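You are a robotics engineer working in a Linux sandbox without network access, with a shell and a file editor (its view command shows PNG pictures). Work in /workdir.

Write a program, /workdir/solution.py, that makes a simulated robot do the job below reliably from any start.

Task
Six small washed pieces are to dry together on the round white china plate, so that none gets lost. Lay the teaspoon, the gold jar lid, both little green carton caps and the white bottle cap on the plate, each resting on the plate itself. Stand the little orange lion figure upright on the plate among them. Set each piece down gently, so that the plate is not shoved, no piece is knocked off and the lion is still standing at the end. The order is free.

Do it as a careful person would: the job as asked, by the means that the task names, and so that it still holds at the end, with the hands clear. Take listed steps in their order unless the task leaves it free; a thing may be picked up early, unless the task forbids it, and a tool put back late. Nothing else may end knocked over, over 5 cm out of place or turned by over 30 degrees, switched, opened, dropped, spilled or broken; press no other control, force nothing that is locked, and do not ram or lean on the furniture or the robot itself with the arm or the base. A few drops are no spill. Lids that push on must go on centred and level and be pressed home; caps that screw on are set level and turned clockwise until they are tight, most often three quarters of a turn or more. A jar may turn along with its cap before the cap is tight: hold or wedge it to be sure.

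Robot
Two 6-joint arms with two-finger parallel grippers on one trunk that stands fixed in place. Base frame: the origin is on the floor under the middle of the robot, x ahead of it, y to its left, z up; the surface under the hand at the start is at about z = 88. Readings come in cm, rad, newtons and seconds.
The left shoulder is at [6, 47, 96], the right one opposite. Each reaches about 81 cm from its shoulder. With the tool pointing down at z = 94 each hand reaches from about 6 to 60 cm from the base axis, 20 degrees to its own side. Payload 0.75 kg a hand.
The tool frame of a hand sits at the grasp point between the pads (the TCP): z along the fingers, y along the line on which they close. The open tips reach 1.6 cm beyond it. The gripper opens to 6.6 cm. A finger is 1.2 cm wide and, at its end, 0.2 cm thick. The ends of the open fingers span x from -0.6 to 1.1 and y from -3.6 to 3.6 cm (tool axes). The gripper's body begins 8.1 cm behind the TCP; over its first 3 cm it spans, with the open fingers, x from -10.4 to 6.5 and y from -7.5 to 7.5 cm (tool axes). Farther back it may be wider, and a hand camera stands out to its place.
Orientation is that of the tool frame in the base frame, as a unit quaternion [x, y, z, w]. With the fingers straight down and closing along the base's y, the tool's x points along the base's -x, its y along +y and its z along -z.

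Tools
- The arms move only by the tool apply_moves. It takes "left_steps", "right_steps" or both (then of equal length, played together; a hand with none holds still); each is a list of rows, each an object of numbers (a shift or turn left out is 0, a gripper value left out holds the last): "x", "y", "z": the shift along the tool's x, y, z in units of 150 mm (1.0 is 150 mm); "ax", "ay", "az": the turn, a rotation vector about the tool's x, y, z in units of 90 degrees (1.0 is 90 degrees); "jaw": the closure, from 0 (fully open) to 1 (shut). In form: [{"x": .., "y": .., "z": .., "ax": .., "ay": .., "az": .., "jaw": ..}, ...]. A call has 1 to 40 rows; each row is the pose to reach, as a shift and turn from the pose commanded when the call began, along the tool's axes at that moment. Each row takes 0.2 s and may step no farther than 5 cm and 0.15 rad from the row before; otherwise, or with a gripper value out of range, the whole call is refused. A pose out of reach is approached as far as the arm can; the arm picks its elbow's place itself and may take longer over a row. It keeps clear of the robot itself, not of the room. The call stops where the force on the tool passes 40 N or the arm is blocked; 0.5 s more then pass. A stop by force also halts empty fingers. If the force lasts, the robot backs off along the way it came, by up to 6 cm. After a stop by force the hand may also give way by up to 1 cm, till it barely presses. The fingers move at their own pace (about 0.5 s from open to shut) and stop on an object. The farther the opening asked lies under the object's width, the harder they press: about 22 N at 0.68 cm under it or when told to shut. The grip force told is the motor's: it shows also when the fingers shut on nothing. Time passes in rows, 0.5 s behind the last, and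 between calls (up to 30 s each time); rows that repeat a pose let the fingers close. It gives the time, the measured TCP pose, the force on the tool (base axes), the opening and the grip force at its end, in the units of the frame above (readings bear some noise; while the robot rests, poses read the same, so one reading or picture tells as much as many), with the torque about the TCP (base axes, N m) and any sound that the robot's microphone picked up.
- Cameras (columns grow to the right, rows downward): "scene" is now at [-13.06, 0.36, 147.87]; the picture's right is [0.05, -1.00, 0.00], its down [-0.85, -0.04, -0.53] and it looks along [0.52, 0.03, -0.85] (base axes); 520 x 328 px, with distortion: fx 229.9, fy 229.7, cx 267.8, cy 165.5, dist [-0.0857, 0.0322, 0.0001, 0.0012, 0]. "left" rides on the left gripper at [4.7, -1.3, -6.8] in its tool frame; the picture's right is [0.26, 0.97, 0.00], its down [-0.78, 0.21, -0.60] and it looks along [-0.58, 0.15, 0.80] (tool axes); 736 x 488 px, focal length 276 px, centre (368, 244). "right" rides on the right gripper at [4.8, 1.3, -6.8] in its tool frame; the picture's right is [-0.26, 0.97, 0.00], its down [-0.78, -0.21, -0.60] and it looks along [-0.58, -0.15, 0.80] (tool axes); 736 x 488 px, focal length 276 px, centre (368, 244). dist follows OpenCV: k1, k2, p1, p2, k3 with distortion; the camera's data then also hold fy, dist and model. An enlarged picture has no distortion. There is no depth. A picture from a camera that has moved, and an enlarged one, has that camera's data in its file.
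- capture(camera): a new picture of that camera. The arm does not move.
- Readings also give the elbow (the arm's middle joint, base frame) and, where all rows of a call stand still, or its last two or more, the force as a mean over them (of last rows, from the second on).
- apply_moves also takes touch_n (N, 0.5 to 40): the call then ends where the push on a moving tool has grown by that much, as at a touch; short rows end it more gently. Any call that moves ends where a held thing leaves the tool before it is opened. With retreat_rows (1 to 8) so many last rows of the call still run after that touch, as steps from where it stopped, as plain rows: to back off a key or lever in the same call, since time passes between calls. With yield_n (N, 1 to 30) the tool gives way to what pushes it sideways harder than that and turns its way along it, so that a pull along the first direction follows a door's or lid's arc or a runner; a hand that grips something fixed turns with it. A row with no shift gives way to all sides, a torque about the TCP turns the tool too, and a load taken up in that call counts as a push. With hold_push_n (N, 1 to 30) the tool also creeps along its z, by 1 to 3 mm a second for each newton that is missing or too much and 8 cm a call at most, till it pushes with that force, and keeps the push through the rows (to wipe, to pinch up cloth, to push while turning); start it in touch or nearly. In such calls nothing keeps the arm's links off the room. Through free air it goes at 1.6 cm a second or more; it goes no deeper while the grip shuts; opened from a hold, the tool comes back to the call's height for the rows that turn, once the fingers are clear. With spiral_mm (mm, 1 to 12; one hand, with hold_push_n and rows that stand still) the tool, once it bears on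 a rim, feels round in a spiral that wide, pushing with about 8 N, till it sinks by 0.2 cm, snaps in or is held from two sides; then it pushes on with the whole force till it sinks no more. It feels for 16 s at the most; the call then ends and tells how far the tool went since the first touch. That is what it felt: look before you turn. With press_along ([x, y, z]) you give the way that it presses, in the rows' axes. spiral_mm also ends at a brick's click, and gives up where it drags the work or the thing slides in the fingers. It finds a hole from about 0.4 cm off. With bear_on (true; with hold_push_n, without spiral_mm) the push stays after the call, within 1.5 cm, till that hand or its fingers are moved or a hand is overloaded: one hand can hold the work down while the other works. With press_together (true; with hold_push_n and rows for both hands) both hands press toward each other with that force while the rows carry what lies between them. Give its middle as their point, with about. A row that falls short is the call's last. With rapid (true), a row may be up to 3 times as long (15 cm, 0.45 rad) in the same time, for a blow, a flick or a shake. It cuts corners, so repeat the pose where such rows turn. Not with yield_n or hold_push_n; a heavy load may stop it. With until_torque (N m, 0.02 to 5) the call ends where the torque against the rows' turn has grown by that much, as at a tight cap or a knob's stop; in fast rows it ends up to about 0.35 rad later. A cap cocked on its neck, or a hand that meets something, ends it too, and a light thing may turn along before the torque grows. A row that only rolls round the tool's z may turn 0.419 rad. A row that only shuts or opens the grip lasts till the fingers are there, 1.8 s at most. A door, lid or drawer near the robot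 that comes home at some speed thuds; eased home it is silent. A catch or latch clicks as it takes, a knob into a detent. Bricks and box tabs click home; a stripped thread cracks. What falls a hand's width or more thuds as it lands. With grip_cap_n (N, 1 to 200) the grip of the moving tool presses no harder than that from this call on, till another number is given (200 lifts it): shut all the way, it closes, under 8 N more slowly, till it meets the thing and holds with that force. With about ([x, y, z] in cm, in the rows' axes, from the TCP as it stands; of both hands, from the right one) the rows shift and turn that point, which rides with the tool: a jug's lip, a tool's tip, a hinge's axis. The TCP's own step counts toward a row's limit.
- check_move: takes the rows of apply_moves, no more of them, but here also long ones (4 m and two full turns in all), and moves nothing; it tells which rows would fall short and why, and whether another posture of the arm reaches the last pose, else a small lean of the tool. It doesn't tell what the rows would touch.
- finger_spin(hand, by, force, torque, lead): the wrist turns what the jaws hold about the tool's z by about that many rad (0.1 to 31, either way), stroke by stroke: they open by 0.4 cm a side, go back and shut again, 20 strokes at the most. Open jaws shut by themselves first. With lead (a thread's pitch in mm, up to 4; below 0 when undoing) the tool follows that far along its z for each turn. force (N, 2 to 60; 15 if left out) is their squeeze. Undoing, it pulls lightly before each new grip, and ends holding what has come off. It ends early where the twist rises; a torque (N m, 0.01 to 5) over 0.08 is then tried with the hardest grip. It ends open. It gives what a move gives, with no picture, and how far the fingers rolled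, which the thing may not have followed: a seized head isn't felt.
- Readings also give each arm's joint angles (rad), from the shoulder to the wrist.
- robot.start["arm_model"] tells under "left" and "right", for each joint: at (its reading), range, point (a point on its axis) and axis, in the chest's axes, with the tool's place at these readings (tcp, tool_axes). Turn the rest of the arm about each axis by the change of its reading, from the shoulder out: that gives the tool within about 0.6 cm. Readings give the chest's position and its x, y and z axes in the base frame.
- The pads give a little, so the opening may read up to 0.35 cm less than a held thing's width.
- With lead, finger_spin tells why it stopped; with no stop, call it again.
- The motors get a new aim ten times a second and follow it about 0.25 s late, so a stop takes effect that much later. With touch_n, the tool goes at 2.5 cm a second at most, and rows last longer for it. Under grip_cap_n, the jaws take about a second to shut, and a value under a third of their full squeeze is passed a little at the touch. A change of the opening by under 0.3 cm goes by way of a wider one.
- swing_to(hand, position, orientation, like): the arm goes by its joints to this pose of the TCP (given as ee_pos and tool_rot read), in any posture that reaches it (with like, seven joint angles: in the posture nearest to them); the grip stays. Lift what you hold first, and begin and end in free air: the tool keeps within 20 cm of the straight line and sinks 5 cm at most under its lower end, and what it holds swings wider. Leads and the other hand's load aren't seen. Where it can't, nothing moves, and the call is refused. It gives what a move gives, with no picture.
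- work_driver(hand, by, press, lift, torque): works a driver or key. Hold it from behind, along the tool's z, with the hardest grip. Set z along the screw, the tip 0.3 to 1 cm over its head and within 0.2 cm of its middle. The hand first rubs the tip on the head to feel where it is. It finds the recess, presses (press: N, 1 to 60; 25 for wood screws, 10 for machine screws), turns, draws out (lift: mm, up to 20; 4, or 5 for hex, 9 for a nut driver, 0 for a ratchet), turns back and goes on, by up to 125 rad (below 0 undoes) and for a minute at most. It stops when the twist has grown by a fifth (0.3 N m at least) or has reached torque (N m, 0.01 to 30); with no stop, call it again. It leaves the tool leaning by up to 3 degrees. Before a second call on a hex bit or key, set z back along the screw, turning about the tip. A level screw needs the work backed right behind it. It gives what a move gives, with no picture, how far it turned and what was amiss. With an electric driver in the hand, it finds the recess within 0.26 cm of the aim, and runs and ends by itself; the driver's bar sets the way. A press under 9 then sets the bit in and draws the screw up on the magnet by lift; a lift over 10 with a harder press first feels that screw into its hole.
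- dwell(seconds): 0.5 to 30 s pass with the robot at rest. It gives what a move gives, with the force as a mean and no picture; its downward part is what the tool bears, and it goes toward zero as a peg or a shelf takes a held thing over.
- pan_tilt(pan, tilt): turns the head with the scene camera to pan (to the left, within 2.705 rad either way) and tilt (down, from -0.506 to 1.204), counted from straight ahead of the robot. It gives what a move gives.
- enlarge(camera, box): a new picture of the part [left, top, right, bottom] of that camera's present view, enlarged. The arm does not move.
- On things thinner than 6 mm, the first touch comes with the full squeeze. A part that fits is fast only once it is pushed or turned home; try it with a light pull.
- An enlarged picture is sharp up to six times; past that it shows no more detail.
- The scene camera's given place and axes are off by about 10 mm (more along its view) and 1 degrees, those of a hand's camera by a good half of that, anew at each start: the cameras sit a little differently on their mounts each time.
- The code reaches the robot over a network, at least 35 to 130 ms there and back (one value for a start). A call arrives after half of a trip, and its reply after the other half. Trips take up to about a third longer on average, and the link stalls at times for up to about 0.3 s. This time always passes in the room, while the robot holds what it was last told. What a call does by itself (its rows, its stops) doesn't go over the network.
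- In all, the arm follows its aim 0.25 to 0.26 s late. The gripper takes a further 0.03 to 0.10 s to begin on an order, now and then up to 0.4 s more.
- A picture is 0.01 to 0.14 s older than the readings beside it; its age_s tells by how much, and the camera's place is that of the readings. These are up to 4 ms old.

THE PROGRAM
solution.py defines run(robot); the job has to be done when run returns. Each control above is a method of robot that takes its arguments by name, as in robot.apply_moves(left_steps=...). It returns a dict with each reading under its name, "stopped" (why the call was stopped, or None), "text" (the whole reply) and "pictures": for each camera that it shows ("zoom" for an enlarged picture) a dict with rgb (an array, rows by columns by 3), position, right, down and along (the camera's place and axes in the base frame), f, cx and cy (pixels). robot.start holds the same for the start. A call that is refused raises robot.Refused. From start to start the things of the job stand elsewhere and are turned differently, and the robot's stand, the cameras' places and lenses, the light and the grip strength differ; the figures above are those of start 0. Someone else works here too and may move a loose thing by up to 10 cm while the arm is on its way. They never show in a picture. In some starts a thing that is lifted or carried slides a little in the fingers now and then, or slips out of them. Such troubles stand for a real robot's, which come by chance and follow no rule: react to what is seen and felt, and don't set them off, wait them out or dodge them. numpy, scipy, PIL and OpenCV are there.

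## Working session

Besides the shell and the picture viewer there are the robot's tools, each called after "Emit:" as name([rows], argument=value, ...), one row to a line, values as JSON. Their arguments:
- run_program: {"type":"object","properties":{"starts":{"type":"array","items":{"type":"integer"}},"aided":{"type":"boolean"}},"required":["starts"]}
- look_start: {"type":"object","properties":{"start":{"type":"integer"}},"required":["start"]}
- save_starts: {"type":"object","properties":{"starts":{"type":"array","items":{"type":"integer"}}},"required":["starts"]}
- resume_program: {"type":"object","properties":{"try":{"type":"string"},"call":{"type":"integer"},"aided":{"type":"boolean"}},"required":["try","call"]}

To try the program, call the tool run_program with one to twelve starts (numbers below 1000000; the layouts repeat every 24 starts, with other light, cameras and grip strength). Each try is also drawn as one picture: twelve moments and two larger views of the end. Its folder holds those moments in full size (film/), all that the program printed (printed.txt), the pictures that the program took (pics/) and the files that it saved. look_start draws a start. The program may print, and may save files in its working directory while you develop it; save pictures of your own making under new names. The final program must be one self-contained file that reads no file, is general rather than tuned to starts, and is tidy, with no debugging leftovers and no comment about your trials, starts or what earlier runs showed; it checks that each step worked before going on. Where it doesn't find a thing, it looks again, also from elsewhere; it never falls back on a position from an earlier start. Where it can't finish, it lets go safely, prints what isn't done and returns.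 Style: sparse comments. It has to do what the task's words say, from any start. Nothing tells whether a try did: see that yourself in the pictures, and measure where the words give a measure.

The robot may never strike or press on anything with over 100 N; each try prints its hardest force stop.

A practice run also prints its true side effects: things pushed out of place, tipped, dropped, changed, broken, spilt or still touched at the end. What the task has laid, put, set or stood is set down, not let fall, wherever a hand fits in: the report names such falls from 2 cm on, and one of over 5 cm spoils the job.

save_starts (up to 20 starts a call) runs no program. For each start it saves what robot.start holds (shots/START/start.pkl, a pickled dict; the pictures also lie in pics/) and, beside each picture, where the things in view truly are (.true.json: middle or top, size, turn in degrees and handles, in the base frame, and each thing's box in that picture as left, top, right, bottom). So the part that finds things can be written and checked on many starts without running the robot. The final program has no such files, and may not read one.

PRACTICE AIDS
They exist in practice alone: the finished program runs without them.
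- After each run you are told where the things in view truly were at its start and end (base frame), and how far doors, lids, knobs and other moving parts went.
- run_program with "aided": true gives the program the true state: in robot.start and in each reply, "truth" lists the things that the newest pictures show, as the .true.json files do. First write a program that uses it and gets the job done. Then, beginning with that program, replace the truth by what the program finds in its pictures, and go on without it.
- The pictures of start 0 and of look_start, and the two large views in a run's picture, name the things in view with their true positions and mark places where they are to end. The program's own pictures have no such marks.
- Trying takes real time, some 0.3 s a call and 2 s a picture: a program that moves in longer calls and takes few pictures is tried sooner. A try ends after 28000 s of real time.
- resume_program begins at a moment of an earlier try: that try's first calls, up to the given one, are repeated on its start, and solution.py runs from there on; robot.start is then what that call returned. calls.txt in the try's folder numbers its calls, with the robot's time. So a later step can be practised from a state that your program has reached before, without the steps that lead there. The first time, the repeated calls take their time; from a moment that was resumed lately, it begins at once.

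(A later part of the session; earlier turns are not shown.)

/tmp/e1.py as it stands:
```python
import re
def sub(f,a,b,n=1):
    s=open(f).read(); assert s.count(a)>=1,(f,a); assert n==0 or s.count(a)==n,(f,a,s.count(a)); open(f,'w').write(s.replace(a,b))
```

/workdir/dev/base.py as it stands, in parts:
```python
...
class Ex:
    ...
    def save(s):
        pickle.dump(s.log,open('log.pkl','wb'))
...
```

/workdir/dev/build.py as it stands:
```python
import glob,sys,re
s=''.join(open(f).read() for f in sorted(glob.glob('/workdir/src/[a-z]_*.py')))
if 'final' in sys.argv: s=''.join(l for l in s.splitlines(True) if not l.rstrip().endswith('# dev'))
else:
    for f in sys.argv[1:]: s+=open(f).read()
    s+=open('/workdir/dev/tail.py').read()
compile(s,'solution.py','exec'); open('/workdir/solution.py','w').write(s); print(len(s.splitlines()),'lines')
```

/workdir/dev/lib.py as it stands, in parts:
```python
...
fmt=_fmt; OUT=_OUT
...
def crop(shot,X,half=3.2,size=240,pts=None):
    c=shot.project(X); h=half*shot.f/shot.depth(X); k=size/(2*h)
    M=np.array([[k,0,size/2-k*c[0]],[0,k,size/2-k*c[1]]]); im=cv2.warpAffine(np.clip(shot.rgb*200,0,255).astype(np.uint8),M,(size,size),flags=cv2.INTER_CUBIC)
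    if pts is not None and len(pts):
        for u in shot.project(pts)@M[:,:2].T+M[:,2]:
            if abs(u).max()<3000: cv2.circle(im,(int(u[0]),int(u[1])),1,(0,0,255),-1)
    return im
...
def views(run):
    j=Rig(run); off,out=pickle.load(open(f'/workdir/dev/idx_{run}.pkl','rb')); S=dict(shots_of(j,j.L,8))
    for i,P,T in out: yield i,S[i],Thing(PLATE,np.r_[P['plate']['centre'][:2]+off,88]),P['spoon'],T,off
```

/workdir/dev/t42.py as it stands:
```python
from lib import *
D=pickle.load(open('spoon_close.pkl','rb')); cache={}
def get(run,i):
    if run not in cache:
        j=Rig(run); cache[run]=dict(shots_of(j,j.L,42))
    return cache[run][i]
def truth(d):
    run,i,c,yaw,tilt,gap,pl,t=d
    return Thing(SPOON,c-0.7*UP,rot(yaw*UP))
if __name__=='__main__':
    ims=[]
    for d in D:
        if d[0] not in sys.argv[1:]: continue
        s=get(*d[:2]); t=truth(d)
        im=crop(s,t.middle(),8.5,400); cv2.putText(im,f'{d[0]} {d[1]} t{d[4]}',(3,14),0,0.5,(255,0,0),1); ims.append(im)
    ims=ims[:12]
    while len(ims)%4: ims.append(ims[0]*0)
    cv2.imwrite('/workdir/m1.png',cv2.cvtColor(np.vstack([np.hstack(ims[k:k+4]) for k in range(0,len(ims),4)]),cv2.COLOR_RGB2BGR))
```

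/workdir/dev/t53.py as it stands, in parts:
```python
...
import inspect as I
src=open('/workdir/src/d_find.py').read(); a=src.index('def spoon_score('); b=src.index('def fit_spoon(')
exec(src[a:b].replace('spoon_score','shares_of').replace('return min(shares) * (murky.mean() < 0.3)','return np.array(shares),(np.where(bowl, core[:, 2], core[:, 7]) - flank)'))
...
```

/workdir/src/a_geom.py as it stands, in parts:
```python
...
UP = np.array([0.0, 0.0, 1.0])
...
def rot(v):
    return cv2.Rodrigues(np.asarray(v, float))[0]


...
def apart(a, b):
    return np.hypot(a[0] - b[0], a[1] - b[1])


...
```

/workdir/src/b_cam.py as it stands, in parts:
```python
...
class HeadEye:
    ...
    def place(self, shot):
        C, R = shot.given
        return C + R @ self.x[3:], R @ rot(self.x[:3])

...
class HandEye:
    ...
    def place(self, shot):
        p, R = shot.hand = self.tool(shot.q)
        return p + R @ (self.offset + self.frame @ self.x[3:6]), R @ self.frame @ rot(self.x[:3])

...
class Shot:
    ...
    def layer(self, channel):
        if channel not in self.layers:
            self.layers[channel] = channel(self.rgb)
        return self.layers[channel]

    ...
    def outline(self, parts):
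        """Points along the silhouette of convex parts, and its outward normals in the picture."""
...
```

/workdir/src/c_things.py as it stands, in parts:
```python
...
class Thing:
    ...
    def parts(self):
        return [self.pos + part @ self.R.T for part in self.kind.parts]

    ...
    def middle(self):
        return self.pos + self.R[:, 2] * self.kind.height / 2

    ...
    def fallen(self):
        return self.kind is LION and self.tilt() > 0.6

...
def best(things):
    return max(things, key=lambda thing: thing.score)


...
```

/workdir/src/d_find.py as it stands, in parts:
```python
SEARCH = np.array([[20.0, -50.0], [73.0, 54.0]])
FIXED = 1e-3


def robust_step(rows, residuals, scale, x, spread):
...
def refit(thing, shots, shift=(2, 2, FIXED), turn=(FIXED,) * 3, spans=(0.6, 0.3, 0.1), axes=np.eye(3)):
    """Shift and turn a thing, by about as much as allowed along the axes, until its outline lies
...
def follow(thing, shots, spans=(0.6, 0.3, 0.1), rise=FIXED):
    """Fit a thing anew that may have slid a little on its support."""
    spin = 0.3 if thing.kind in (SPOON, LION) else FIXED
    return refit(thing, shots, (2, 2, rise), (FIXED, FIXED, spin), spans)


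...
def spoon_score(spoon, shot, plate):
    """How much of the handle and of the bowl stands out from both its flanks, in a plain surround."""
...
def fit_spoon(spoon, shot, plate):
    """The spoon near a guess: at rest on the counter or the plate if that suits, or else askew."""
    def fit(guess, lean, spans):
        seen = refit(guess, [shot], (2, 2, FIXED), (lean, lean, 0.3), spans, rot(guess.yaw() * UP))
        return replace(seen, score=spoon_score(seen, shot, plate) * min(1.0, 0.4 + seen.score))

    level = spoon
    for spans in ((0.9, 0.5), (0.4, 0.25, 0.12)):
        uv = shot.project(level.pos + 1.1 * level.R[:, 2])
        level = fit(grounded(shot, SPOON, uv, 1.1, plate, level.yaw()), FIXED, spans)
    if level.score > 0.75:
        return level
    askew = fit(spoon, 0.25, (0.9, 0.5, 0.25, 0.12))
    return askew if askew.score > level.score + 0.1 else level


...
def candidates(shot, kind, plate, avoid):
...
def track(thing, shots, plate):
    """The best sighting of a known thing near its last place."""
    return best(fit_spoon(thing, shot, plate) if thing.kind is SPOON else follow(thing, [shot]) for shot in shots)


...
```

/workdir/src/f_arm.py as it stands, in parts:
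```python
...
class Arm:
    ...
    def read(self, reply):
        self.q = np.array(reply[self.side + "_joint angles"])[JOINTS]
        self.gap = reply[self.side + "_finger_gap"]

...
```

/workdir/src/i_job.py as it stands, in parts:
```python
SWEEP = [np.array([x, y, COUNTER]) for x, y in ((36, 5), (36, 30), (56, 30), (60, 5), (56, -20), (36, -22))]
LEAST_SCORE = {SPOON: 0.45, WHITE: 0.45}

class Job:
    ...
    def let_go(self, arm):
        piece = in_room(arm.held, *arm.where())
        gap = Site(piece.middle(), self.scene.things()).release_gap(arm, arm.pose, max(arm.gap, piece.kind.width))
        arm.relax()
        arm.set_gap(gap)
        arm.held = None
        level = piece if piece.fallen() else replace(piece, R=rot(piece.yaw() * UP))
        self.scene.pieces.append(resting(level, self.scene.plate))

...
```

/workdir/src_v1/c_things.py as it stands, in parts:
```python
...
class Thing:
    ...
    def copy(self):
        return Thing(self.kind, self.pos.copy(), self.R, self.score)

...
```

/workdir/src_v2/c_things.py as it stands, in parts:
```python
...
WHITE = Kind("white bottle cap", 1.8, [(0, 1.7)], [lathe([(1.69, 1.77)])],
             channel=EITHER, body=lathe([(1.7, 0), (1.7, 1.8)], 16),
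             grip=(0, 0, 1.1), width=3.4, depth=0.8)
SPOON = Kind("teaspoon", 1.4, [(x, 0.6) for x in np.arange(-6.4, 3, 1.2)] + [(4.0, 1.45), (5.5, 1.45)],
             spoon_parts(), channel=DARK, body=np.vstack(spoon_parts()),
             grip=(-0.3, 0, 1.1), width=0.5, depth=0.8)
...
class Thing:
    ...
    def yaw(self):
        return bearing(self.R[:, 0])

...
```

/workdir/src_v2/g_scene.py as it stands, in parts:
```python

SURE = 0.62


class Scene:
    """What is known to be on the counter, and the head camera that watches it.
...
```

```bash
cd /workdir/dev; cat lib.py; echo ------; cat t52.py; echo ------; cat t44.py; echo -----; cat t11.py; echo ----; cat x_topple.py; ls ../runs
```

```text
import glob,pickle,json,sys,time
for _f in sorted(glob.glob('/workdir/src/[a-z]_*.py')): exec(compile(open(_f).read(),_f,'exec'))
from an import load,montage
np.set_printoptions(precision=2,suppress=True,linewidth=200)
def show(shot,pts=(),col=(255,0,0),im=None):
    im=np.clip(shot.rgb*200,0,255).astype(np.uint8) if im is None else im
    for u in pts:
        if abs(u).max()<3000: cv2.circle(im,(int(round(u[0])),int(round(u[1]))),0,col,-1)
    return im
def kind_of(t):
    n=t['name']
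    return {'side plate':'plate','washing-up liquid cap':'white','teaspoon':'spoon','lion straw topper':'lion','kitchen roll':'roll','spray bottle':'bottle'}.get(n) or (('gold' if t['size'][0]>5 else 'green') if n=='lid' else None)
exec(open('/workdir/dev/tail.py').read().split('class _Rec')[0])
cv2.setNumThreads(1)
def rec(run):
    st,L=pickle.load(open(glob.glob(f'/workdir/runs/{run}/log.pkl')[0],'rb'))
    return st,L
def pic_of(d):
    k,v=list(d['pictures'].items())[0]; return dict(v,rgb=cv2.imdecode(v['rgb'],1))
class End(BaseException): pass
class Fake:
    Refused=RuntimeError
    def __init__(s,run,stop=None):
        s.start,s.L=rec(run); s.i=0; s.stop=stop or len(s.L)
    def __getattr__(s,name):
        def call(**kw):
            if s.i>=s.stop: raise End
            n,k,d=s.L[s.i]; s.i+=1; _LOG.append(0)
            if n!=name: print('diverged at',s.i,n,name); raise End
            return dict(d,pictures={k:dict(v,rgb=cv2.imdecode(v['rgb'],1)) for k,v in d['pictures'].items()})
        return call
def replay(run,stop=None):
    _LOG.clear(); _OUT.clear(); j=Job(Fake(run,stop))
    try: j.work()
    except End: pass
    return j
def lags(run):
    st,L=rec(run); out=[]; ch={h:Chain(st['arm_model'][h],np.array(st['chest position'])) for h in('left','right')}; cmd={}; last={}
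    for i,(n,kw,d) in enumerate(L):
        if n=='swing_to':
            h=kw['hand']; cmd[h]=np.array(kw['position']),Rotation.from_quat(kw['orientation']).as_matrix(); last[h]=np.array(d[h+'_joint angles'])[JOINTS]
        if n=='apply_moves':
            h='left' if 'left_steps' in kw else 'right'; rows=kw[h+'_steps']; r=rows[-1]; p,R=cmd[h]; q=np.array(d[h+'_joint angles'])[JOINTS]
            o0=ch[h].inverse(p,R,last[h]); cmd[h]=p+R@np.array([r['x'],r['y'],r['z']])*15,R@rot(np.array([r['ax'],r['ay'],r['az']])*np.pi/2)
            o=ch[h].inverse(*cmd[h],q); out.append((i+1,h,len(rows),q-last[h],o-o0,q-o,apart(ch[h].forward(q)[3][4],ch[h].shoulder),d)); last[h]=q
    return out
fmt=_fmt; OUT=_OUT
def sets(pat='*',every=1):
    for f in sorted(glob.glob(f'/workdir/dev/set_{pat}.pkl')):
        x,out=pickle.load(open(f,'rb')); eye=HeadEye(); eye.x=x
        for k,pics,T in (out[:1]+out[2:])[::every]:
            yield f[17:-4],k,[Shot(dict(p,rgb=cv2.imdecode(p['rgb'],1)),eye) for p in pics],T
def crop(shot,X,half=3.2,size=240,pts=None):
    c=shot.project(X); h=half*shot.f/shot.depth(X); k=size/(2*h)
    M=np.array([[k,0,size/2-k*c[0]],[0,k,size/2-k*c[1]]]); im=cv2.warpAffine(np.clip(shot.rgb*200,0,255).astype(np.uint8),M,(size,size),flags=cv2.INTER_CUBIC)
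    if pts is not None and len(pts):
        for u in shot.project(pts)@M[:,:2].T+M[:,2]:
            if abs(u).max()<3000: cv2.circle(im,(int(u[0]),int(u[1])),1,(0,0,255),-1)
    return im
def shots_of(j,L,a,b=None):
    out=[]
    for i,(n,k,d) in list(enumerate(L))[:b]:
        if 'left_joint angles' in d:
            for arm in j.arms: arm.read(d)
        if i>=a and d['pictures']:
            if n=='enlarge': out.append((i+1,Shot(pic_of(d),j.head)))
            elif k['camera']!='scene':
                arm=j.arms[k['camera']=='right']; out.append((i+1,arm.eye.shot(pic_of(d),arm.q,arm.gap)))
    return out
def true(L,i,kind):
    for n,k,d in L[:i][::-1]:
        t=[t for t in d.get('truth') or [] if kind_of(t)==kind]
        if t: return t[0]
class Rig:
    def __init__(s,run):
        st,s.L=rec(run); c=pickle.load(open(f'/workdir/dev/cal_{run}.pkl','rb')); s.head=HeadEye(); s.head.x=c[0]
        r=type('R',(),dict(start=st)); s.arms=[Arm(r,h) for h in('left','right')]
        for a,v in zip(s.arms,c[1:]): a.eye.x,a.eye.offset,a.eye.bias,a.eye.frame=v
def views(run):
    j=Rig(run); off,out=pickle.load(open(f'/workdir/dev/idx_{run}.pkl','rb')); S=dict(shots_of(j,j.L,8))
    for i,P,T in out: yield i,S[i],Thing(PLATE,np.r_[P['plate']['centre'][:2]+off,88]),P['spoon'],T,off
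------
from lib import *
for run in sys.argv[1:]:
    j=Rig(run); tall=tall_things(dict(shots_of(j,j.L,38,39))[39]); tr=[];fa=[];hand=[];hf=[]
    for i,s,pl,t,T,off in views(run):
        if run=='012_start8' and i>165: break
        if s.q is not None and i<42 and i%4!=1 and i%4!=0: continue
        cs=candidates(s,SPOON,pl,tall)
        e=[apart(c.middle(),t['centre'][:2]+off)<1.5 and abs(wrap(c.yaw()-np.radians(t['yaw'])))<0.3 for c in cs]
        a=max([c.score for c,k in zip(cs,e) if k]+[0]); b=max([c.score for c,k in zip(cs,e) if not k]+[0])
        if s.q is None: tr.append(a)
        elif a: hand.append(a)
        if b>0.4: c=[c for c in cs if c.score==b][0]; fa.append((i,'T' if s.q is None else 'H',round(float(b),2),np.round(c.pos[:2]).tolist()))
    print(run,'tiles',np.array(tr).reshape(-1,3).max(1),'hand',np.array(hand),'false',fa,flush=True)
------
from t42 import *
rng=np.random.default_rng(0)
res={}
for d in D:
    run,i,c,yaw,tilt,gap,pl,t=d
    s=get(run,i); T=truth(d)
    if not 1.2<gap<2.9 or abs(c[2]-88.7)>0.05 or apart(s.hand[0],c)>4: continue
    high=s.hand[0][2]>94
    P=[replace(T,pos=T.pos+np.r_[rng.normal(0,0.25 if high else 0.12,2),0],R=rot(rng.normal(0,0.02)*UP)@T.R) for k in range(4)]
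    N=[replace(T,pos=T.pos+flat(rng.uniform(0,7))*rng.uniform(3,8),R=rot(rng.normal(0,0.3)*UP)@T.R) for k in range(10)]
    for name,ax,sp in (('free .1',2,(0.25,0.1)),('free .2',2,(0.25,0.2)),('ax.1 .2',0.1,(0.25,0.2)),('ax .2',0.02,(0.25,0.2)),('ax .3',0.02,(0.3,0.3)),('free .3',2,(0.3,0.3))):
        spans=((0.9,0.5) if high else (0.4,))+sp
        fit=lambda p: refit(p,[s],(ax,2,FIXED),(FIXED,FIXED,0.3),spans,rot(p.yaw()*UP))
        r=res.setdefault((name,high),([],[]))
        for p in P:
            f=fit(p); r[0].append(np.r_[((f.grip()-T.grip())@T.R)[:2],np.degrees(wrap(f.yaw()-yaw)),f.score,spoon_score(f,s,None)])
        for p in N:
            f=fit(p)
            if apart(f.pos,p.pos)<1.5: r[1].append([f.score,spoon_score(f,s,None)])
for k,(a,b) in sorted(res.items(),key=lambda kv:kv[0][::-1]):
    a=np.array(a);b=np.array(b)
    print(k,'rms',np.sqrt((a[:,:3]**2).mean(0)),'max',abs(a[:,:3]).max(0),'score',np.percentile(a[:,3],[0,5,50]),'moved',np.percentile(b[:,0],[90,97,100]),'| ss',np.percentile(a[:,4],[0,5,50]),np.percentile(b[:,1],[90,97,100]))
-----
from lib import *
K=dict(plate=PLATE,gold=GOLD,spoon=SPOON,green=GREEN,white=WHITE,lion=LION,roll=ROLL,bottle=BOTTLE)
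def layout(s):
    r=type('R',(),dict(start=pickle.load(open(f'/workdir/shots/{s}/start.pkl','rb')))); j=Job(r); T={}; c=j.scene
    for f in glob.glob(f'/workdir/shots/{s}/pics/*.true.json'):
        d=json.load(open(f)); d=d if isinstance(d,list) else d.get('things',d)
        for t in d: T[(t['name'],round(t['centre'][1]))]=t
    A=[Thing(K[k],np.r_[t['centre'][:2],88.],rot(UP*np.radians(t['yaw'])),1.0) for k in K for t in T.values() if kind_of(t)==k]
    c.plate=A[0]; c.tall=[t for t in A if t.kind in(ROLL,BOTTLE)]; c.pieces=[t for t in A if t.kind in PIECES]
    c.bare=lambda th: all(gap_between(th,t)>3 for t in c.things()) and (th.discs()[:,0]-th.discs()[:,2]).min()>27
    return j
def play(j,rng,noise=0.25,verbose=False):
    c=j.scene; o=[]
    for _ in range(12):
        t0=time.time(); p=j.planner.next_plan()
        if p is None: break
        o.append('%s%s%s:%.2f/%.1f'%(p.arm.side[0].upper(),p.piece.kind.name[:3],'' if over_plate(p.goal,c.plate) else '*',p.pose[4],p.cost))
        if verbose: print('  %.1fs'%(time.time()-t0),fmt(p))
        c.pieces[c.pieces.index(p.piece)]=resting(replace(p.goal,pos=p.goal.pos+np.r_[rng.normal(0,noise,2),0]),c.plate)
    return ' '.join(o)+' left %s mingap %.2f'%([t.kind.name for t in c.pieces if not c.done(t)],min(gap_between(a,b) for a,b in itertools.combinations(c.pieces,2)))
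if __name__=='__main__':
    for s in map(int,sys.argv[1:]):
        t0=time.time(); print(s,play(layout(s),np.random.default_rng(s)),'%.0fs'%(time.time()-t0))
----


def _topple(self):
    for arm in self.arms:
        arm.go_home()
    self.aim_head(0.0, 0.8)
    self.survey()
    self.calibrate()
    lion = [t for t in self.pieces if t.kind is LION][0]
    arm = self.arms[0]
    k = int(abs(lion.pos[0]) * 10) % 2
    heading = arm.radial(lion.pos)
    plan = Plan(0, arm, lion, lion, heading, 0.1 if k else 0.6, 5.4)
    self.pick(plan)
    arm.glide(raised(arm.pose, 1.5) + [0, 0, 0, 0, 0.6 if k else -0.6], pace=1.0)
    arm.set_gap(6.6); arm.held = None
    self.park(arm)
    self.survey()
    for tw in (0, 1.0):
        self.travel(arm, arm.drawn_in(np.r_[lion.pos[:2], 99, heading + tw, 0.3]), hand_points(OPEN), self.tall)
        arm.look()
    self.park(arm)
Job.run = _topple
003_start13
004_start0
005_start0
005_start1
005_start2
006_start2
007_start12
007_start19
007_start7
007_start9
008_start7
008_start9
009_start13
009_start16
009_start4
009_start7
010_start12
010_start15
010_start19
010_start6
011_start0
011_start11
011_start22
011_start9
012_start10
012_start11
012_start2
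012_start3
012_start8
012_start9
```

```bash
cd /workdir/dev; export OMP_NUM_THREADS=1 OPENBLAS_NUM_THREADS=1; (time python t44.py) 2>&1 | tail -16 & (time python t11.py $(seq 0 23)) 2>&1 | tail -30; wait; ls idx_* cal_*
```

```text
('ax .2', np.False_) rms [0.09 0.05 0.86] max [0.25 0.17 3.99] score [0.24 0.47 0.76] moved [0.2  0.35 0.5 ] | ss [0.   0.   0.12] [0.   0.03 0.32]
('ax .3', np.False_) rms [0.09 0.05 0.94] max [0.25 0.14 4.32] score [0.34 0.6  0.82] moved [0.25 0.44 0.54] | ss [0.   0.   0.12] [0.   0.07 0.24]
('ax.1 .2', np.False_) rms [0.13 0.05 0.78] max [0.33 0.16 4.08] score [0.25 0.53 0.81] moved [0.21 0.34 0.5 ] | ss [0.   0.   0.12] [0.   0.01 0.32]
('free .1', np.False_) rms [0.17 0.05 0.82] max [0.46 0.17 3.98] score [0.12 0.29 0.52] moved [0.15 0.24 0.41] | ss [0. 0. 0.] [0.   0.06 0.33]
('free .2', np.False_) rms [0.17 0.05 0.77] max [0.39 0.15 4.1 ] score [0.25 0.47 0.82] moved [0.21 0.38 0.51] | ss [0. 0. 0.] [0.   0.03 0.33]
('free .3', np.False_) rms [0.17 0.05 0.84] max [0.42 0.13 4.31] score [0.35 0.6  0.85] moved [0.26 0.43 0.63] | ss [0. 0. 0.] [0.   0.02 0.37]
('ax .2', np.True_) rms [0.24 0.07 0.87] max [0.62 0.35 3.9 ] score [0.41 0.47 0.65] moved [0.2  0.36 0.7 ] | ss [0. 0. 0.] [0.   0.   0.29]
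('ax .3', np.True_) rms [0.23 0.07 0.85] max [0.61 0.34 3.98] score [0.55 0.59 0.76] moved [0.29 0.46 0.82] | ss [0. 0. 0.] [0.  0.  0.3]
('ax.1 .2', np.True_) rms [0.14 0.07 0.81] max [0.71 0.34 3.68] score [0.53 0.59 0.74] moved [0.22 0.37 0.72] | ss [0. 0. 0.] [0.   0.   0.29]
('free .1', np.True_) rms [0.15 0.06 0.81] max [0.78 0.33 3.6 ] score [0.38 0.39 0.54] moved [0.15 0.28 0.47] | ss [0. 0. 0.] [0.   0.02 0.17]
('free .2', np.True_) rms [0.15 0.07 0.79] max [0.79 0.33 3.64] score [0.52 0.58 0.76] moved [0.2  0.4  0.71] | ss [0. 0. 0.] [0.   0.01 0.18]
('free .3', np.True_) rms [0.15 0.07 0.8 ] max [0.79 0.33 3.72] score [0.66 0.69 0.83] moved [0.27 0.47 0.81] | ss [0. 0. 0.] [0.   0.   0.17]

real	0m41.497s
user	0m37.075s
sys	0m3.481s
0 Rgol:0.15/0.3 Rtea:0.15/0.9 Lgre:0.30/0.6 Rgre:0.00/0.6 Lwhi:0.30/1.3 Llio:0.65/2.2 left [] mingap 0.95 4s
1 Rgol:0.40/0.8 Rtea:0.15/0.5 Lgre:0.00/0.3 Rgre:0.15/1.3 Lwhi:0.15/1.2 Llio:0.50/1.2 left [] mingap 1.33 4s
2 Rgol:0.30/0.6 Rtea:0.40/2.4 Lgre:0.58/1.4 Rgre:0.00/1.8 Lwhi:0.30/0.6 Llio:0.50/1.9 left [] mingap 0.60 4s
3 Rgol:0.50/1.0 Ltea:0.72/1.5 Lgre:0.00/0.3 Rgre:0.58/2.0 Lwhi:0.40/2.8 Llio:0.15/1.4 left [] mingap 0.87 4s
4 Rgol:0.00/0.5 Rtea:0.15/0.4 Lgre:0.00/0.8 Rgre:0.00/0.7 Lwhi:0.00/0.8 Llio:0.58/1.6 left [] mingap 1.12 4s
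5 Rgol:0.15/0.3 Rtea:0.30/0.8 Lgre:0.50/1.1 Rgre:0.40/1.6 Lwhi:0.30/1.5 Llio:0.40/1.8 left [] mingap 1.28 4s
6 Rgol:0.58/1.3 Rtea*:0.00/1.1 Rtea:0.50/2.0 Lgre:0.50/1.3 Rgre:0.30/1.3 Lwhi:0.40/0.8 Llio:0.50/2.1 left [] mingap 1.14 8s
7 Rgol:0.40/1.0 Rtea:0.40/0.8 Lgre:0.40/1.6 Rgre:0.30/2.4 Lwhi:0.40/1.6 Llio:0.65/2.3 left [] mingap 1.03 5s
8 Rgol:0.50/1.0 Rtea*:0.00/2.9 Ltea:0.15/0.5 Lgre:0.00/1.1 Rgre:0.30/0.8 Lwhi:0.58/2.3 Llio:0.30/1.3 left [] mingap 0.98 7s
9 Rgol:0.15/0.3 Rtea:0.40/1.1 Lgre:0.50/1.6 Rgre:0.40/2.6 Lwhi:0.00/0.8 Llio:0.15/0.3 left [] mingap 0.80 5s
10 Rgol:0.50/1.1 Ltea:0.72/1.4 Lgre:0.58/2.3 Rgre:0.58/1.4 Lwhi:0.30/1.7 Llio:0.58/2.4 left [] mingap 1.00 4s
11 Rgol:0.72/1.4 Rtea*:0.00/1.5 Ltea:0.40/0.8 Lgre:0.15/1.5 Lgre:0.58/2.1 Lwhi:0.30/2.7 Llio:0.65/2.2 left [] mingap 0.95 6s
12 Rgol:0.15/0.3 Rtea:0.65/2.9 Lgre:0.30/1.0 Rgre:0.40/2.2 Lwhi:0.15/0.4 Llio:0.30/2.4 left [] mingap 0.81 3s
13 Rgol:0.50/1.0 Rtea:0.65/1.7 Lgre:0.40/1.8 Rgre:0.40/0.9 Lwhi:0.50/1.7 Llio:0.50/2.0 left [] mingap 0.81 2s
14 Rgol:0.30/0.6 Rtea:0.50/1.0 Lgre:0.15/0.5 Rgre:0.50/2.3 Lwhi:0.00/0.7 Llio:0.15/1.2 left [] mingap 0.86 4s
15 Rgol:0.30/0.6 Rtea:0.00/2.3 Lgre:0.15/0.9 Rgre:0.30/0.8 Lwhi:0.15/1.1 Llio:0.15/1.3 left [] mingap 0.91 3s
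16 Rgol:0.00/0.0 Rtea:0.30/0.8 Lgre:0.40/1.1 Rgre:0.30/2.5 Lwhi:0.00/1.1 Llio:0.50/1.0 left [] mingap 1.14 3s
17 Rgol:0.40/0.8 Rtea:0.30/1.9 Lgre:0.30/0.6 Rgre:0.00/0.6 Rwhi:0.50/1.9 Llio:0.58/1.4 left [] mingap 1.08 3s
18 Rgol:0.15/0.3 Rtea:0.40/0.8 Lgre:0.30/0.7 Rgre:0.40/1.7 Lwhi:0.00/0.7 Llio:0.40/1.8 left [] mingap 1.18 3s
19 Rgol:0.58/1.3 Rtea:0.40/0.8 Lgre:0.15/0.6 Rgre:0.30/0.7 Lwhi:0.30/1.5 Llio:0.15/0.8 left [] mingap 1.10 3s
20 Rgol:0.00/0.0 Rtea:0.30/0.6 Lgre:0.15/0.9 Rgre:0.30/0.9 Lwhi:0.30/1.4 Llio:0.50/2.5 left [] mingap 1.18 3s
21 Rgol:0.58/1.3 Rtea:0.50/2.0 Lgre:0.00/0.9 Rgre:0.40/2.1 Lwhi:0.30/0.7 Llio:0.30/1.5 left [] mingap 1.02 4s
22 Rgol:0.40/0.8 Rtea:0.00/2.6 Lgre:0.40/1.0 Rgre:0.15/0.7 Lwhi:0.30/1.8 Llio:0.72/3.7 left [] mingap 0.89 3s
23 Rgol:0.50/1.0 Rtea:0.50/2.0 Lgre:0.00/0.0 Rgre:0.30/1.7 Lwhi:0.00/1.1 Llio:0.58/1.5 left [] mingap 0.56 3s

real	1m35.591s
user	1m33.848s
sys	0m0.123s
cal_009_start13.pkl
cal_009_start16.pkl
cal_009_start4.pkl
cal_009_start7.pkl
cal_011_start0.pkl
cal_011_start11.pkl
cal_011_start22.pkl
cal_011_start9.pkl
cal_012_start10.pkl
cal_012_start11.pkl
cal_012_start2.pkl
cal_012_start3.pkl
cal_012_start8.pkl
cal_012_start9.pkl
idx_009_start13.pkl
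idx_009_start16.pkl
idx_009_start4.pkl
idx_009_start7.pkl
idx_011_start0.pkl
idx_011_start11.pkl
idx_011_start22.pkl
idx_011_start9.pkl
idx_012_start10.pkl
idx_012_start11.pkl
idx_012_start2.pkl
idx_012_start3.pkl
idx_012_start8.pkl
idx_012_start9.pkl
```

```bash
cd /workdir/dev; export OMP_NUM_THREADS=1 OPENBLAS_NUM_THREADS=1; cat > /tmp/e2.py <<'E'
exec(open('/tmp/e1.py').read().split('\n',0)[0].split("\n\n")[0] if False else "import re\ndef sub(f,a,b,n=1):\n    s=open(f).read(); assert s.count(a)>=1,(f,a); assert n==0 or s.count(a)==n,(f,a,s.count(a)); open(f,'w').write(s.replace(a,b))")
sub('/workdir/src/d_find.py','((0.9, 0.5), (0.4, 0.25, 0.12))','((0.9, 0.5), (0.4, 0.25, 0.22))')
sub('/workdir/src/d_find.py','fit(spoon, 0.25, (0.9, 0.5, 0.25, 0.12))','fit(spoon, 0.25, (0.9, 0.5, 0.25, 0.22))')
sub('/workdir/src/i_job.py','{SPOON: 0.45, WHITE: 0.45}','{SPOON: 0.4, WHITE: 0.35}')
E
python /tmp/e2.py; cat > /workdir/dev/ed.py <<'E'
def sub(f,a,b,n=1):
    f='/workdir/src/'+f; s=open(f).read(); assert s.count(a)>=1,(f,a); assert n==0 or s.count(a)==n,(f,a,s.count(a)); open(f,'w').write(s.replace(a,b))
E
python t52.py 011_start9 012_start11 012_start8 & python t52.py 011_start0 012_start10 012_start3; wait
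```

```text
011_start0 tiles [1. 1. 1. 1. 1. 1. 1.] hand [0.97] false []
011_start9 tiles [1.   1.   1.   1.   0.69 0.64 0.68 0.55 0.54 0.54 0.52] hand [0.24] false [(37, 'H', 0.41, [43.0, -5.0]), (190, 'H', 0.91, [37.0, 9.0])]
012_start10 tiles [0.87 0.87 0.92 0.92 0.92 0.88 0.99 0.98] hand [0.54 0.87 0.79 0.95 0.85] false [(29, 'H', 0.5, [36.0, -19.0]), (89, 'T', 0.53, [56.0, 6.0]), (118, 'H', 0.54, [56.0, 6.0]), (124, 'H', 0.5, [52.0, 11.0]), (153, 'T', 0.52, [56.0, 6.0]), (154, 'T', 0.5, [57.0, 5.0]), (187, 'T', 0.44, [56.0, 6.0]), (237, 'T', 0.5, [57.0, 5.0])]
012_start11 tiles [1.   1.   1.   0.98 0.85 0.9  0.86 0.89 1.   1.   0.99 1.  ] hand [0.32] false [(214, 'T', 0.43, [59.0, 12.0])]
012_start3 tiles [1. 1. 1. 1. 1. 1. 1.] hand [0.16] false [(66, 'T', 0.45, [31.0, -14.0]), (67, 'T', 0.51, [31.0, -15.0]), (89, 'T', 0.45, [52.0, 12.0]), (113, 'T', 0.49, [51.0, 12.0]), (139, 'T', 0.41, [52.0, 12.0])]
012_start8 tiles [1. 1. 1. 1. 1.] hand [0.79 0.83 0.71 0.83 0.24] false [(113, 'H', 0.58, [39.0, 3.0]), (119, 'H', 0.43, [44.0, 15.0]), (121, 'H', 0.43, [44.0, 2.0]), (149, 'T', 0.44, [37.0, 5.0]), (153, 'H', 0.58, [39.0, 3.0]), (161, 'H', 0.47, [43.0, 2.0])]
```

```bash
cd /workdir/dev; export OMP_NUM_THREADS=1 OPENBLAS_NUM_THREADS=1; cat > t53.py <<'E'
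from lib import *
ims=[]
V=[v for v in views('011_start9') if v[1].q is None]
for i,s,pl,t,T,off in V[-12:]:
    cs=[c for c in candidates(s,SPOON,pl,[]) if apart(c.middle(),t['centre'][:2]+off)<1.5]
    if not cs: continue
    c=best(cs); e=refit(c,[s],(2,2,FIXED),(FIXED,FIXED,0.3),(0.22,))
    print(i,fmt(c),spoon_score(c,s,pl),e.score,t['centre'],t.get('tilt'),t['yaw'])
    a=crop(s,c.middle(),9,420); b=crop(s,c.middle(),9,420,s.outline(c.parts())[0])
    s2=replace if 0 else None
    import copy; z=copy.copy(s); z.rgb=np.dstack([s.layer(steel)*3]*3); d=crop(z,c.middle(),9,420)
    ims.append(np.hstack([a,b,d]))
from PIL import Image
Image.fromarray(np.vstack(ims[-2:])).save('/tmp/a.png')
E
python t53.py
```

```text
186 <teasp 35.78,6.42,89.41 yaw153 tilt7 s0.00> 0.0 0.21621621621621623 [36.6, 7.0, 89.7] 26 -116.0
187 <teasp 36.47,7.44,89.13 yaw-112 tilt4 s0.55> 0.7357590993245443 0.38372093023255816 [36.6, 7.0, 89.7] 26 -116.0
215 <teasp 36.66,8.38,89.18 yaw81 tilt4 s0.00> 0.0 0.4266666666666667 [36.6, 7.0, 89.7] 26 -116.0
216 <teasp 36.40,7.23,89.12 yaw-112 tilt3 s0.54> 0.7229472266303169 0.36046511627906974 [36.6, 7.0, 89.7] 26 -116.0
222 <teasp 35.87,6.82,89.43 yaw154 tilt7 s0.04> 0.0764474372069041 0.13333333333333333 [36.6, 7.0, 89.7] 26 -116.0
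223 <teasp 36.65,7.12,89.08 yaw-113 tilt3 s0.54> 0.7120548354254829 0.37209302325581395 [36.6, 7.0, 89.7] 26 -116.0
229 <teasp 36.32,6.36,89.32 yaw145 tilt6 s0.00> 0.0 0.16417910447761194 [36.6, 7.0, 89.7] 26 -116.0
230 <teasp 36.50,7.16,89.09 yaw-112 tilt3 s0.52> 0.6969794167412652 0.38372093023255816 [36.6, 7.0, 89.7] 26 -116.0
```

View /tmp/a.png

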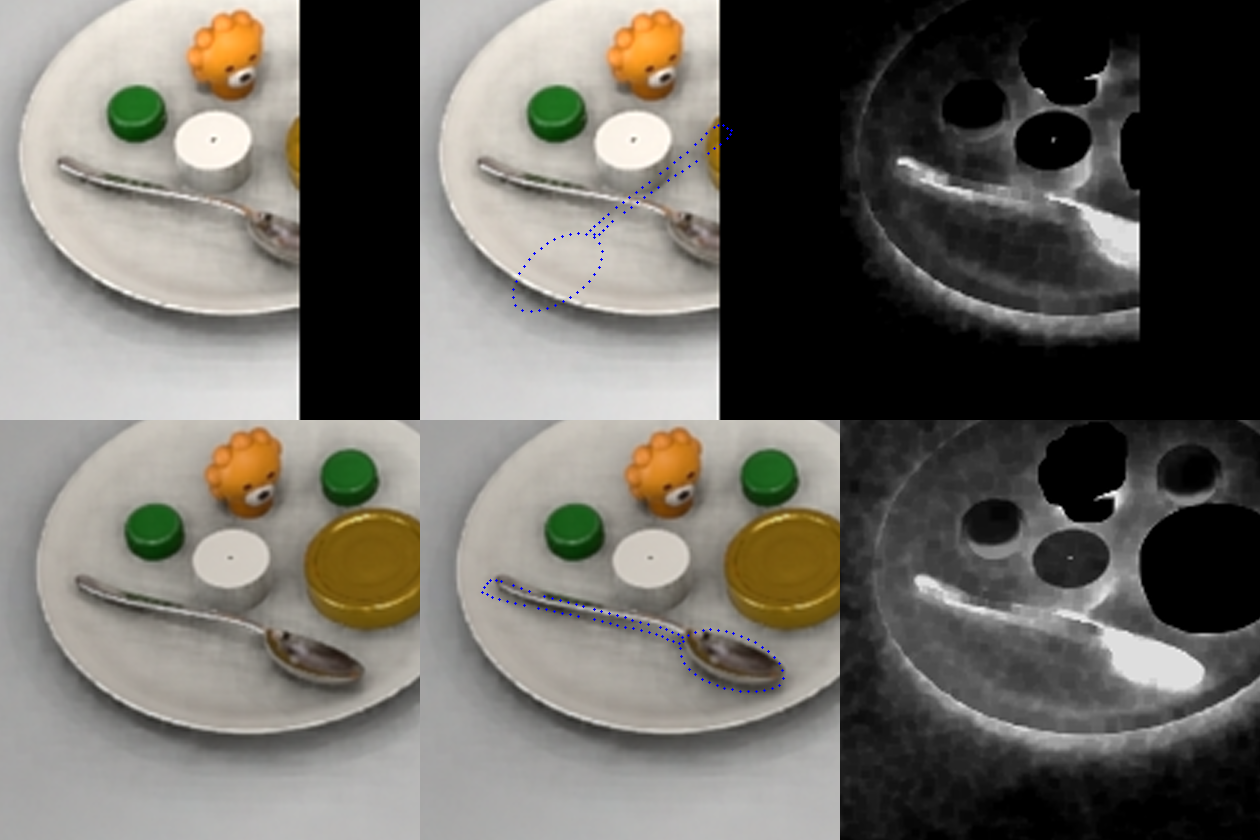

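```bash
cd /workdir/dev; export OMP_NUM_THREADS=1 OPENBLAS_NUM_THREADS=1; cat > /tmp/e3.py <<'E'
import sys; sys.path.insert(0,'/workdir/dev')
from ed import sub
sub('d_find.py','''    askew = fit(spoon, 0.25, (0.9, 0.5, 0.25, 0.22))
''','''    rolled = [replace(level, R=level.R @ rot([roll, 0, 0])) for roll in (-0.5, 0.5) if level.score > 0.3]
    askew = best(fit(guess, 0.25, (0.9, 0.5, 0.25, 0.22)) for guess in [spoon] + rolled)
''')
E
python /tmp/e3.py; python t53.py; python t52.py 011_start9 012_start11 012_start8 & python t52.py 011_start0 012_start10 012_start3; wait
```

```text
186 <teasp 35.78,6.42,89.41 yaw153 tilt7 s0.00> 0.0 0.21621621621621623 [36.6, 7.0, 89.7] 26 -116.0
187 <teasp 36.30,6.78,89.06 yaw-117 tilt12 s0.65> 0.7684756384955512 0.4268292682926829 [36.6, 7.0, 89.7] 26 -116.0
215 <teasp 36.66,8.38,89.18 yaw81 tilt4 s0.00> 0.0 0.4266666666666667 [36.6, 7.0, 89.7] 26 -116.0
216 <teasp 36.40,7.23,89.12 yaw-112 tilt3 s0.54> 0.7229472266303169 0.36046511627906974 [36.6, 7.0, 89.7] 26 -116.0
222 <teasp 35.87,6.82,89.43 yaw154 tilt7 s0.04> 0.0764474372069041 0.13333333333333333 [36.6, 7.0, 89.7] 26 -116.0
223 <teasp 36.65,7.12,89.08 yaw-113 tilt3 s0.54> 0.7120548354254829 0.37209302325581395 [36.6, 7.0, 89.7] 26 -116.0
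229 <teasp 36.32,6.36,89.32 yaw145 tilt6 s0.00> 0.0 0.16417910447761194 [36.6, 7.0, 89.7] 26 -116.0
230 <teasp 36.50,7.16,89.09 yaw-112 tilt3 s0.52> 0.6969794167412652 0.38372093023255816 [36.6, 7.0, 89.7] 26 -116.0
011_start0 tiles [1. 1. 1. 1. 1. 1. 1.] hand [0.97] false []
011_start9 tiles [1.   1.   1.   1.   0.85 0.64 0.68 0.65 0.54 0.54 0.52] hand [0.24 0.97] false [(37, 'H', 0.41, [43.0, -5.0])]
012_start10 tiles [0.87 0.87 0.92 0.92 0.92 0.88 0.99 0.98] hand [0.54 0.87 0.79 0.95 0.85] false [(29, 'H', 0.5, [36.0, -19.0]), (89, 'T', 0.53, [56.0, 6.0]), (118, 'H', 0.54, [56.0, 6.0]), (124, 'H', 0.5, [52.0, 11.0]), (153, 'T', 0.52, [56.0, 6.0]), (154, 'T', 0.5, [57.0, 5.0]), (187, 'T', 0.44, [56.0, 6.0]), (188, 'T', 0.48, [58.0, 6.0]), (237, 'T', 0.62, [57.0, 5.0])]
012_start11 tiles [1.   1.   1.   0.98 0.85 0.9  0.86 0.89 1.   1.   0.99 1.  ] hand [0.32] false [(214, 'T', 0.43, [59.0, 12.0])]
012_start3 tiles [1. 1. 1. 1. 1. 1. 1.] hand [0.16] false [(66, 'T', 0.57, [31.0, -15.0]), (67, 'T', 0.51, [31.0, -15.0]), (89, 'T', 0.45, [52.0, 12.0]), (113, 'T', 0.49, [51.0, 12.0]), (139, 'T', 0.41, [52.0, 12.0])]
012_start8 tiles [1. 1. 1. 1. 1.] hand [0.79 0.83 0.71 0.83 0.24] false [(113, 'H', 0.58, [39.0, 3.0]), (119, 'H', 0.43, [44.0, 15.0]), (121, 'H', 0.43, [44.0, 2.0]), (149, 'T', 0.44, [37.0, 5.0]), (153, 'H', 0.58, [39.0, 3.0]), (161, 'H', 0.47, [43.0, 2.0])]
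```

```bash
cd /workdir/dev; export OMP_NUM_THREADS=1 OPENBLAS_NUM_THREADS=1; cat > /tmp/e3.py <<'E'
import sys; sys.path.insert(0,'/workdir/dev')
from ed import sub
sub('d_find.py','''    rolled = [replace(level, R=level.R @ rot([roll, 0, 0])) for roll in (-0.5, 0.5) if level.score > 0.3]
    askew = best(fit(guess, 0.25, (0.9, 0.5, 0.25, 0.22)) for guess in [spoon] + rolled)
''','''    askew = fit(spoon, 0.25, (0.9, 0.5, 0.25, 0.22))
''')
sub('d_find.py','''    """The best sighting of a known thing near its last place."""
    return best(fit_spoon(thing, shot, plate) if thing.kind is SPOON else follow(thing, [shot]) for shot in shots)
''','''    """The best sighting of a known thing near its last place. The spoon, which may show faintly,
    earns more trust where it is expected."""
    if thing.kind is not SPOON:
        return best(follow(thing, [shot]) for shot in shots)
    seen = best(fit_spoon(thing, shot, plate) for shot in shots)
    expected = thing.score > SURE and apart(seen.pos, thing.pos) < 1.5
    return replace(seen, score=np.sqrt(seen.score)) if expected else seen
''')
sub('d_find.py','FIXED = 1e-3\n','FIXED = 1e-3\nSURE = 0.62\n')
sub('g_scene.py','\n\nSURE = 0.62\n','')
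sub('i_job.py','''        level = piece if piece.fallen() else replace(piece, R=rot(piece.yaw() * UP))
''','''        level = replace(piece, R=piece.R if piece.fallen() else rot(piece.yaw() * UP), score=1.0)
''')
E
python /tmp/e3.py; head -8 ../src/g_scene.py; cat v.sh; cat moves.py; cat ../runs/012_start8/printed.txt | tail -20; ./v.sh 012_start8 seen | tail -22 | cut -c1-220
```

```text
class Scene:
    """What is known to be on the counter, and the head camera that watches it.
    Pieces that are out of sight stay in `unseen`, so that the arms still keep clear of them."""

    def __init__(self, robot):
        self.robot, self.eye = robot, HeadEye()
#!/bin/bash
sed -e 's/<kitch[^>]*> //; s/<spray[^>]*> //; s/<tap[^>]*> //' /workdir/runs/$1/dev.txt | grep -v -e glide -e sink ${2:+-e $2} | cut -c1-${W:-190}
from lib import *
# print every change of the true place of the plate (or of a named kind)
def moves(run,kinds=('plate',),tol=0.05):
    st,L=rec(run); last={}
    for i,(n,kw,d) in enumerate(L):
        for t in d.get('truth') or []:
            k=kind_of(t)
            if k in kinds:
                v=np.r_[t['centre'],t['yaw']/10,t.get('tilt',0)/10]
                if k not in last or np.abs(v-last[k]).max()>tol: print(run,i+1,n,k,t['centre'],t['yaw'],t.get('tilt'))
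                last[k]=v
if __name__=='__main__':
    for r in sys.argv[2:]: moves(r,sys.argv[1].split(','))
the left arm was stopped: stopped in row 13 (left hand): the held thing left the tool; the commanded pose is now the measured one
Not done: teaspoon
calls 327 cpu 809
177 load <green 49.57,0.04,91.10 yaw38 tilt0 s0.00> <green 49.54,0.11,91.13 yaw39 tilt2 s0.94>
178 plate <plate 47.66,5.58,88.00 yaw0 tilt0 s0.91> [ 0.   -0.01  0.  ]
180 load <green 49.43,0.01,90.30 yaw39 tilt0 s0.00> <green 49.43,-0.00,90.31 yaw39 tilt1 s1.00>
182 put -0.21 [-0.15  0.01  0.11] <green 49.66,0.08,89.17 yaw38 tilt0 s0.00> <plate 47.66,5.58,88.00 yaw0 tilt0 s0.91>
206 plan left <white 30.40,17.27,88.00 yaw-0 tilt0 s1.00> -> <white 53.26,2.71,89.24 yaw-146 tilt0 s0.00> twist 0.00 lean 0.50 gap 5.4 cost 2.31
208 sight <white 30.40,17.27,88.00 yaw-0 tilt0 s1.00> <white 30.32,17.31,88.12 yaw0 tilt0 s0.63>
210 sight <white 30.32,17.31,88.12 yaw0 tilt0 s0.63> <white 30.43,17.22,88.08 yaw-0 tilt0 s0.90>
212 grasp [ 0.03 -0.03  0.15] [30.27 17.42 89.99 -0.88  0.5 ]
213 gap 3.32
216 load <white 53.28,2.77,91.09 yaw25 tilt0 s0.00> <white 53.32,2.78,91.16 yaw25 tilt2 s1.00>
217 plate <plate 47.64,5.59,88.00 yaw-0 tilt0 s0.75> [-0.02 -0.01  0.  ]
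220 load <white 53.29,2.70,90.26 yaw25 tilt2 s0.00> <white 53.29,2.70,90.27 yaw25 tilt2 s0.98>
222 put -0.14 [ 0.1  -0.02  0.04] <white 53.15,2.76,89.20 yaw25 tilt2 s0.00> <plate 47.64,5.59,88.00 yaw-0 tilt0 s0.75>
246 plan left <lion 49.18,30.13,88.00 yaw-126 tilt0 s0.97> -> <lion 49.26,8.96,88.62 yaw-145 tilt0 s0.00> twist 0.00 lean 0.30 gap 5.4 cost 1.16
248 sight <lion 49.18,30.13,88.00 yaw-126 tilt0 s0.97> <lion 49.20,30.14,87.98 yaw-122 tilt0 s0.89>
250 sight <lion 49.20,30.14,87.98 yaw-122 tilt0 s0.89> <lion 49.21,30.16,87.96 yaw-122 tilt0 s0.93>
252 grasp [0.04 0.04 0.03] [49.26 30.14 90.62 -0.37  0.3 ]
253 gap 3.19
256 load <lion 49.44,8.92,91.32 yaw-91 tilt0 s0.00> <lion 49.38,8.86,91.32 yaw-98 tilt1 s0.90>
257 plate <plate 47.65,5.59,88.00 yaw-0 tilt0 s0.83> [-0.01 -0.   -0.  ]
259 load <lion 49.23,8.82,89.96 yaw-98 tilt1 s0.00> <lion 49.25,8.83,89.94 yaw-99 tilt1 s0.91>
261 put -0.04 [0.07 0.05 0.14] <lion 49.20,8.86,88.51 yaw-99 tilt1 s0.00> <plate 47.65,5.59,88.00 yaw-0 tilt0 s0.83>
```

```bash
cd /workdir/dev; python build.py; cp -r ../src ../src_v3
```

```text
1747 lines
```

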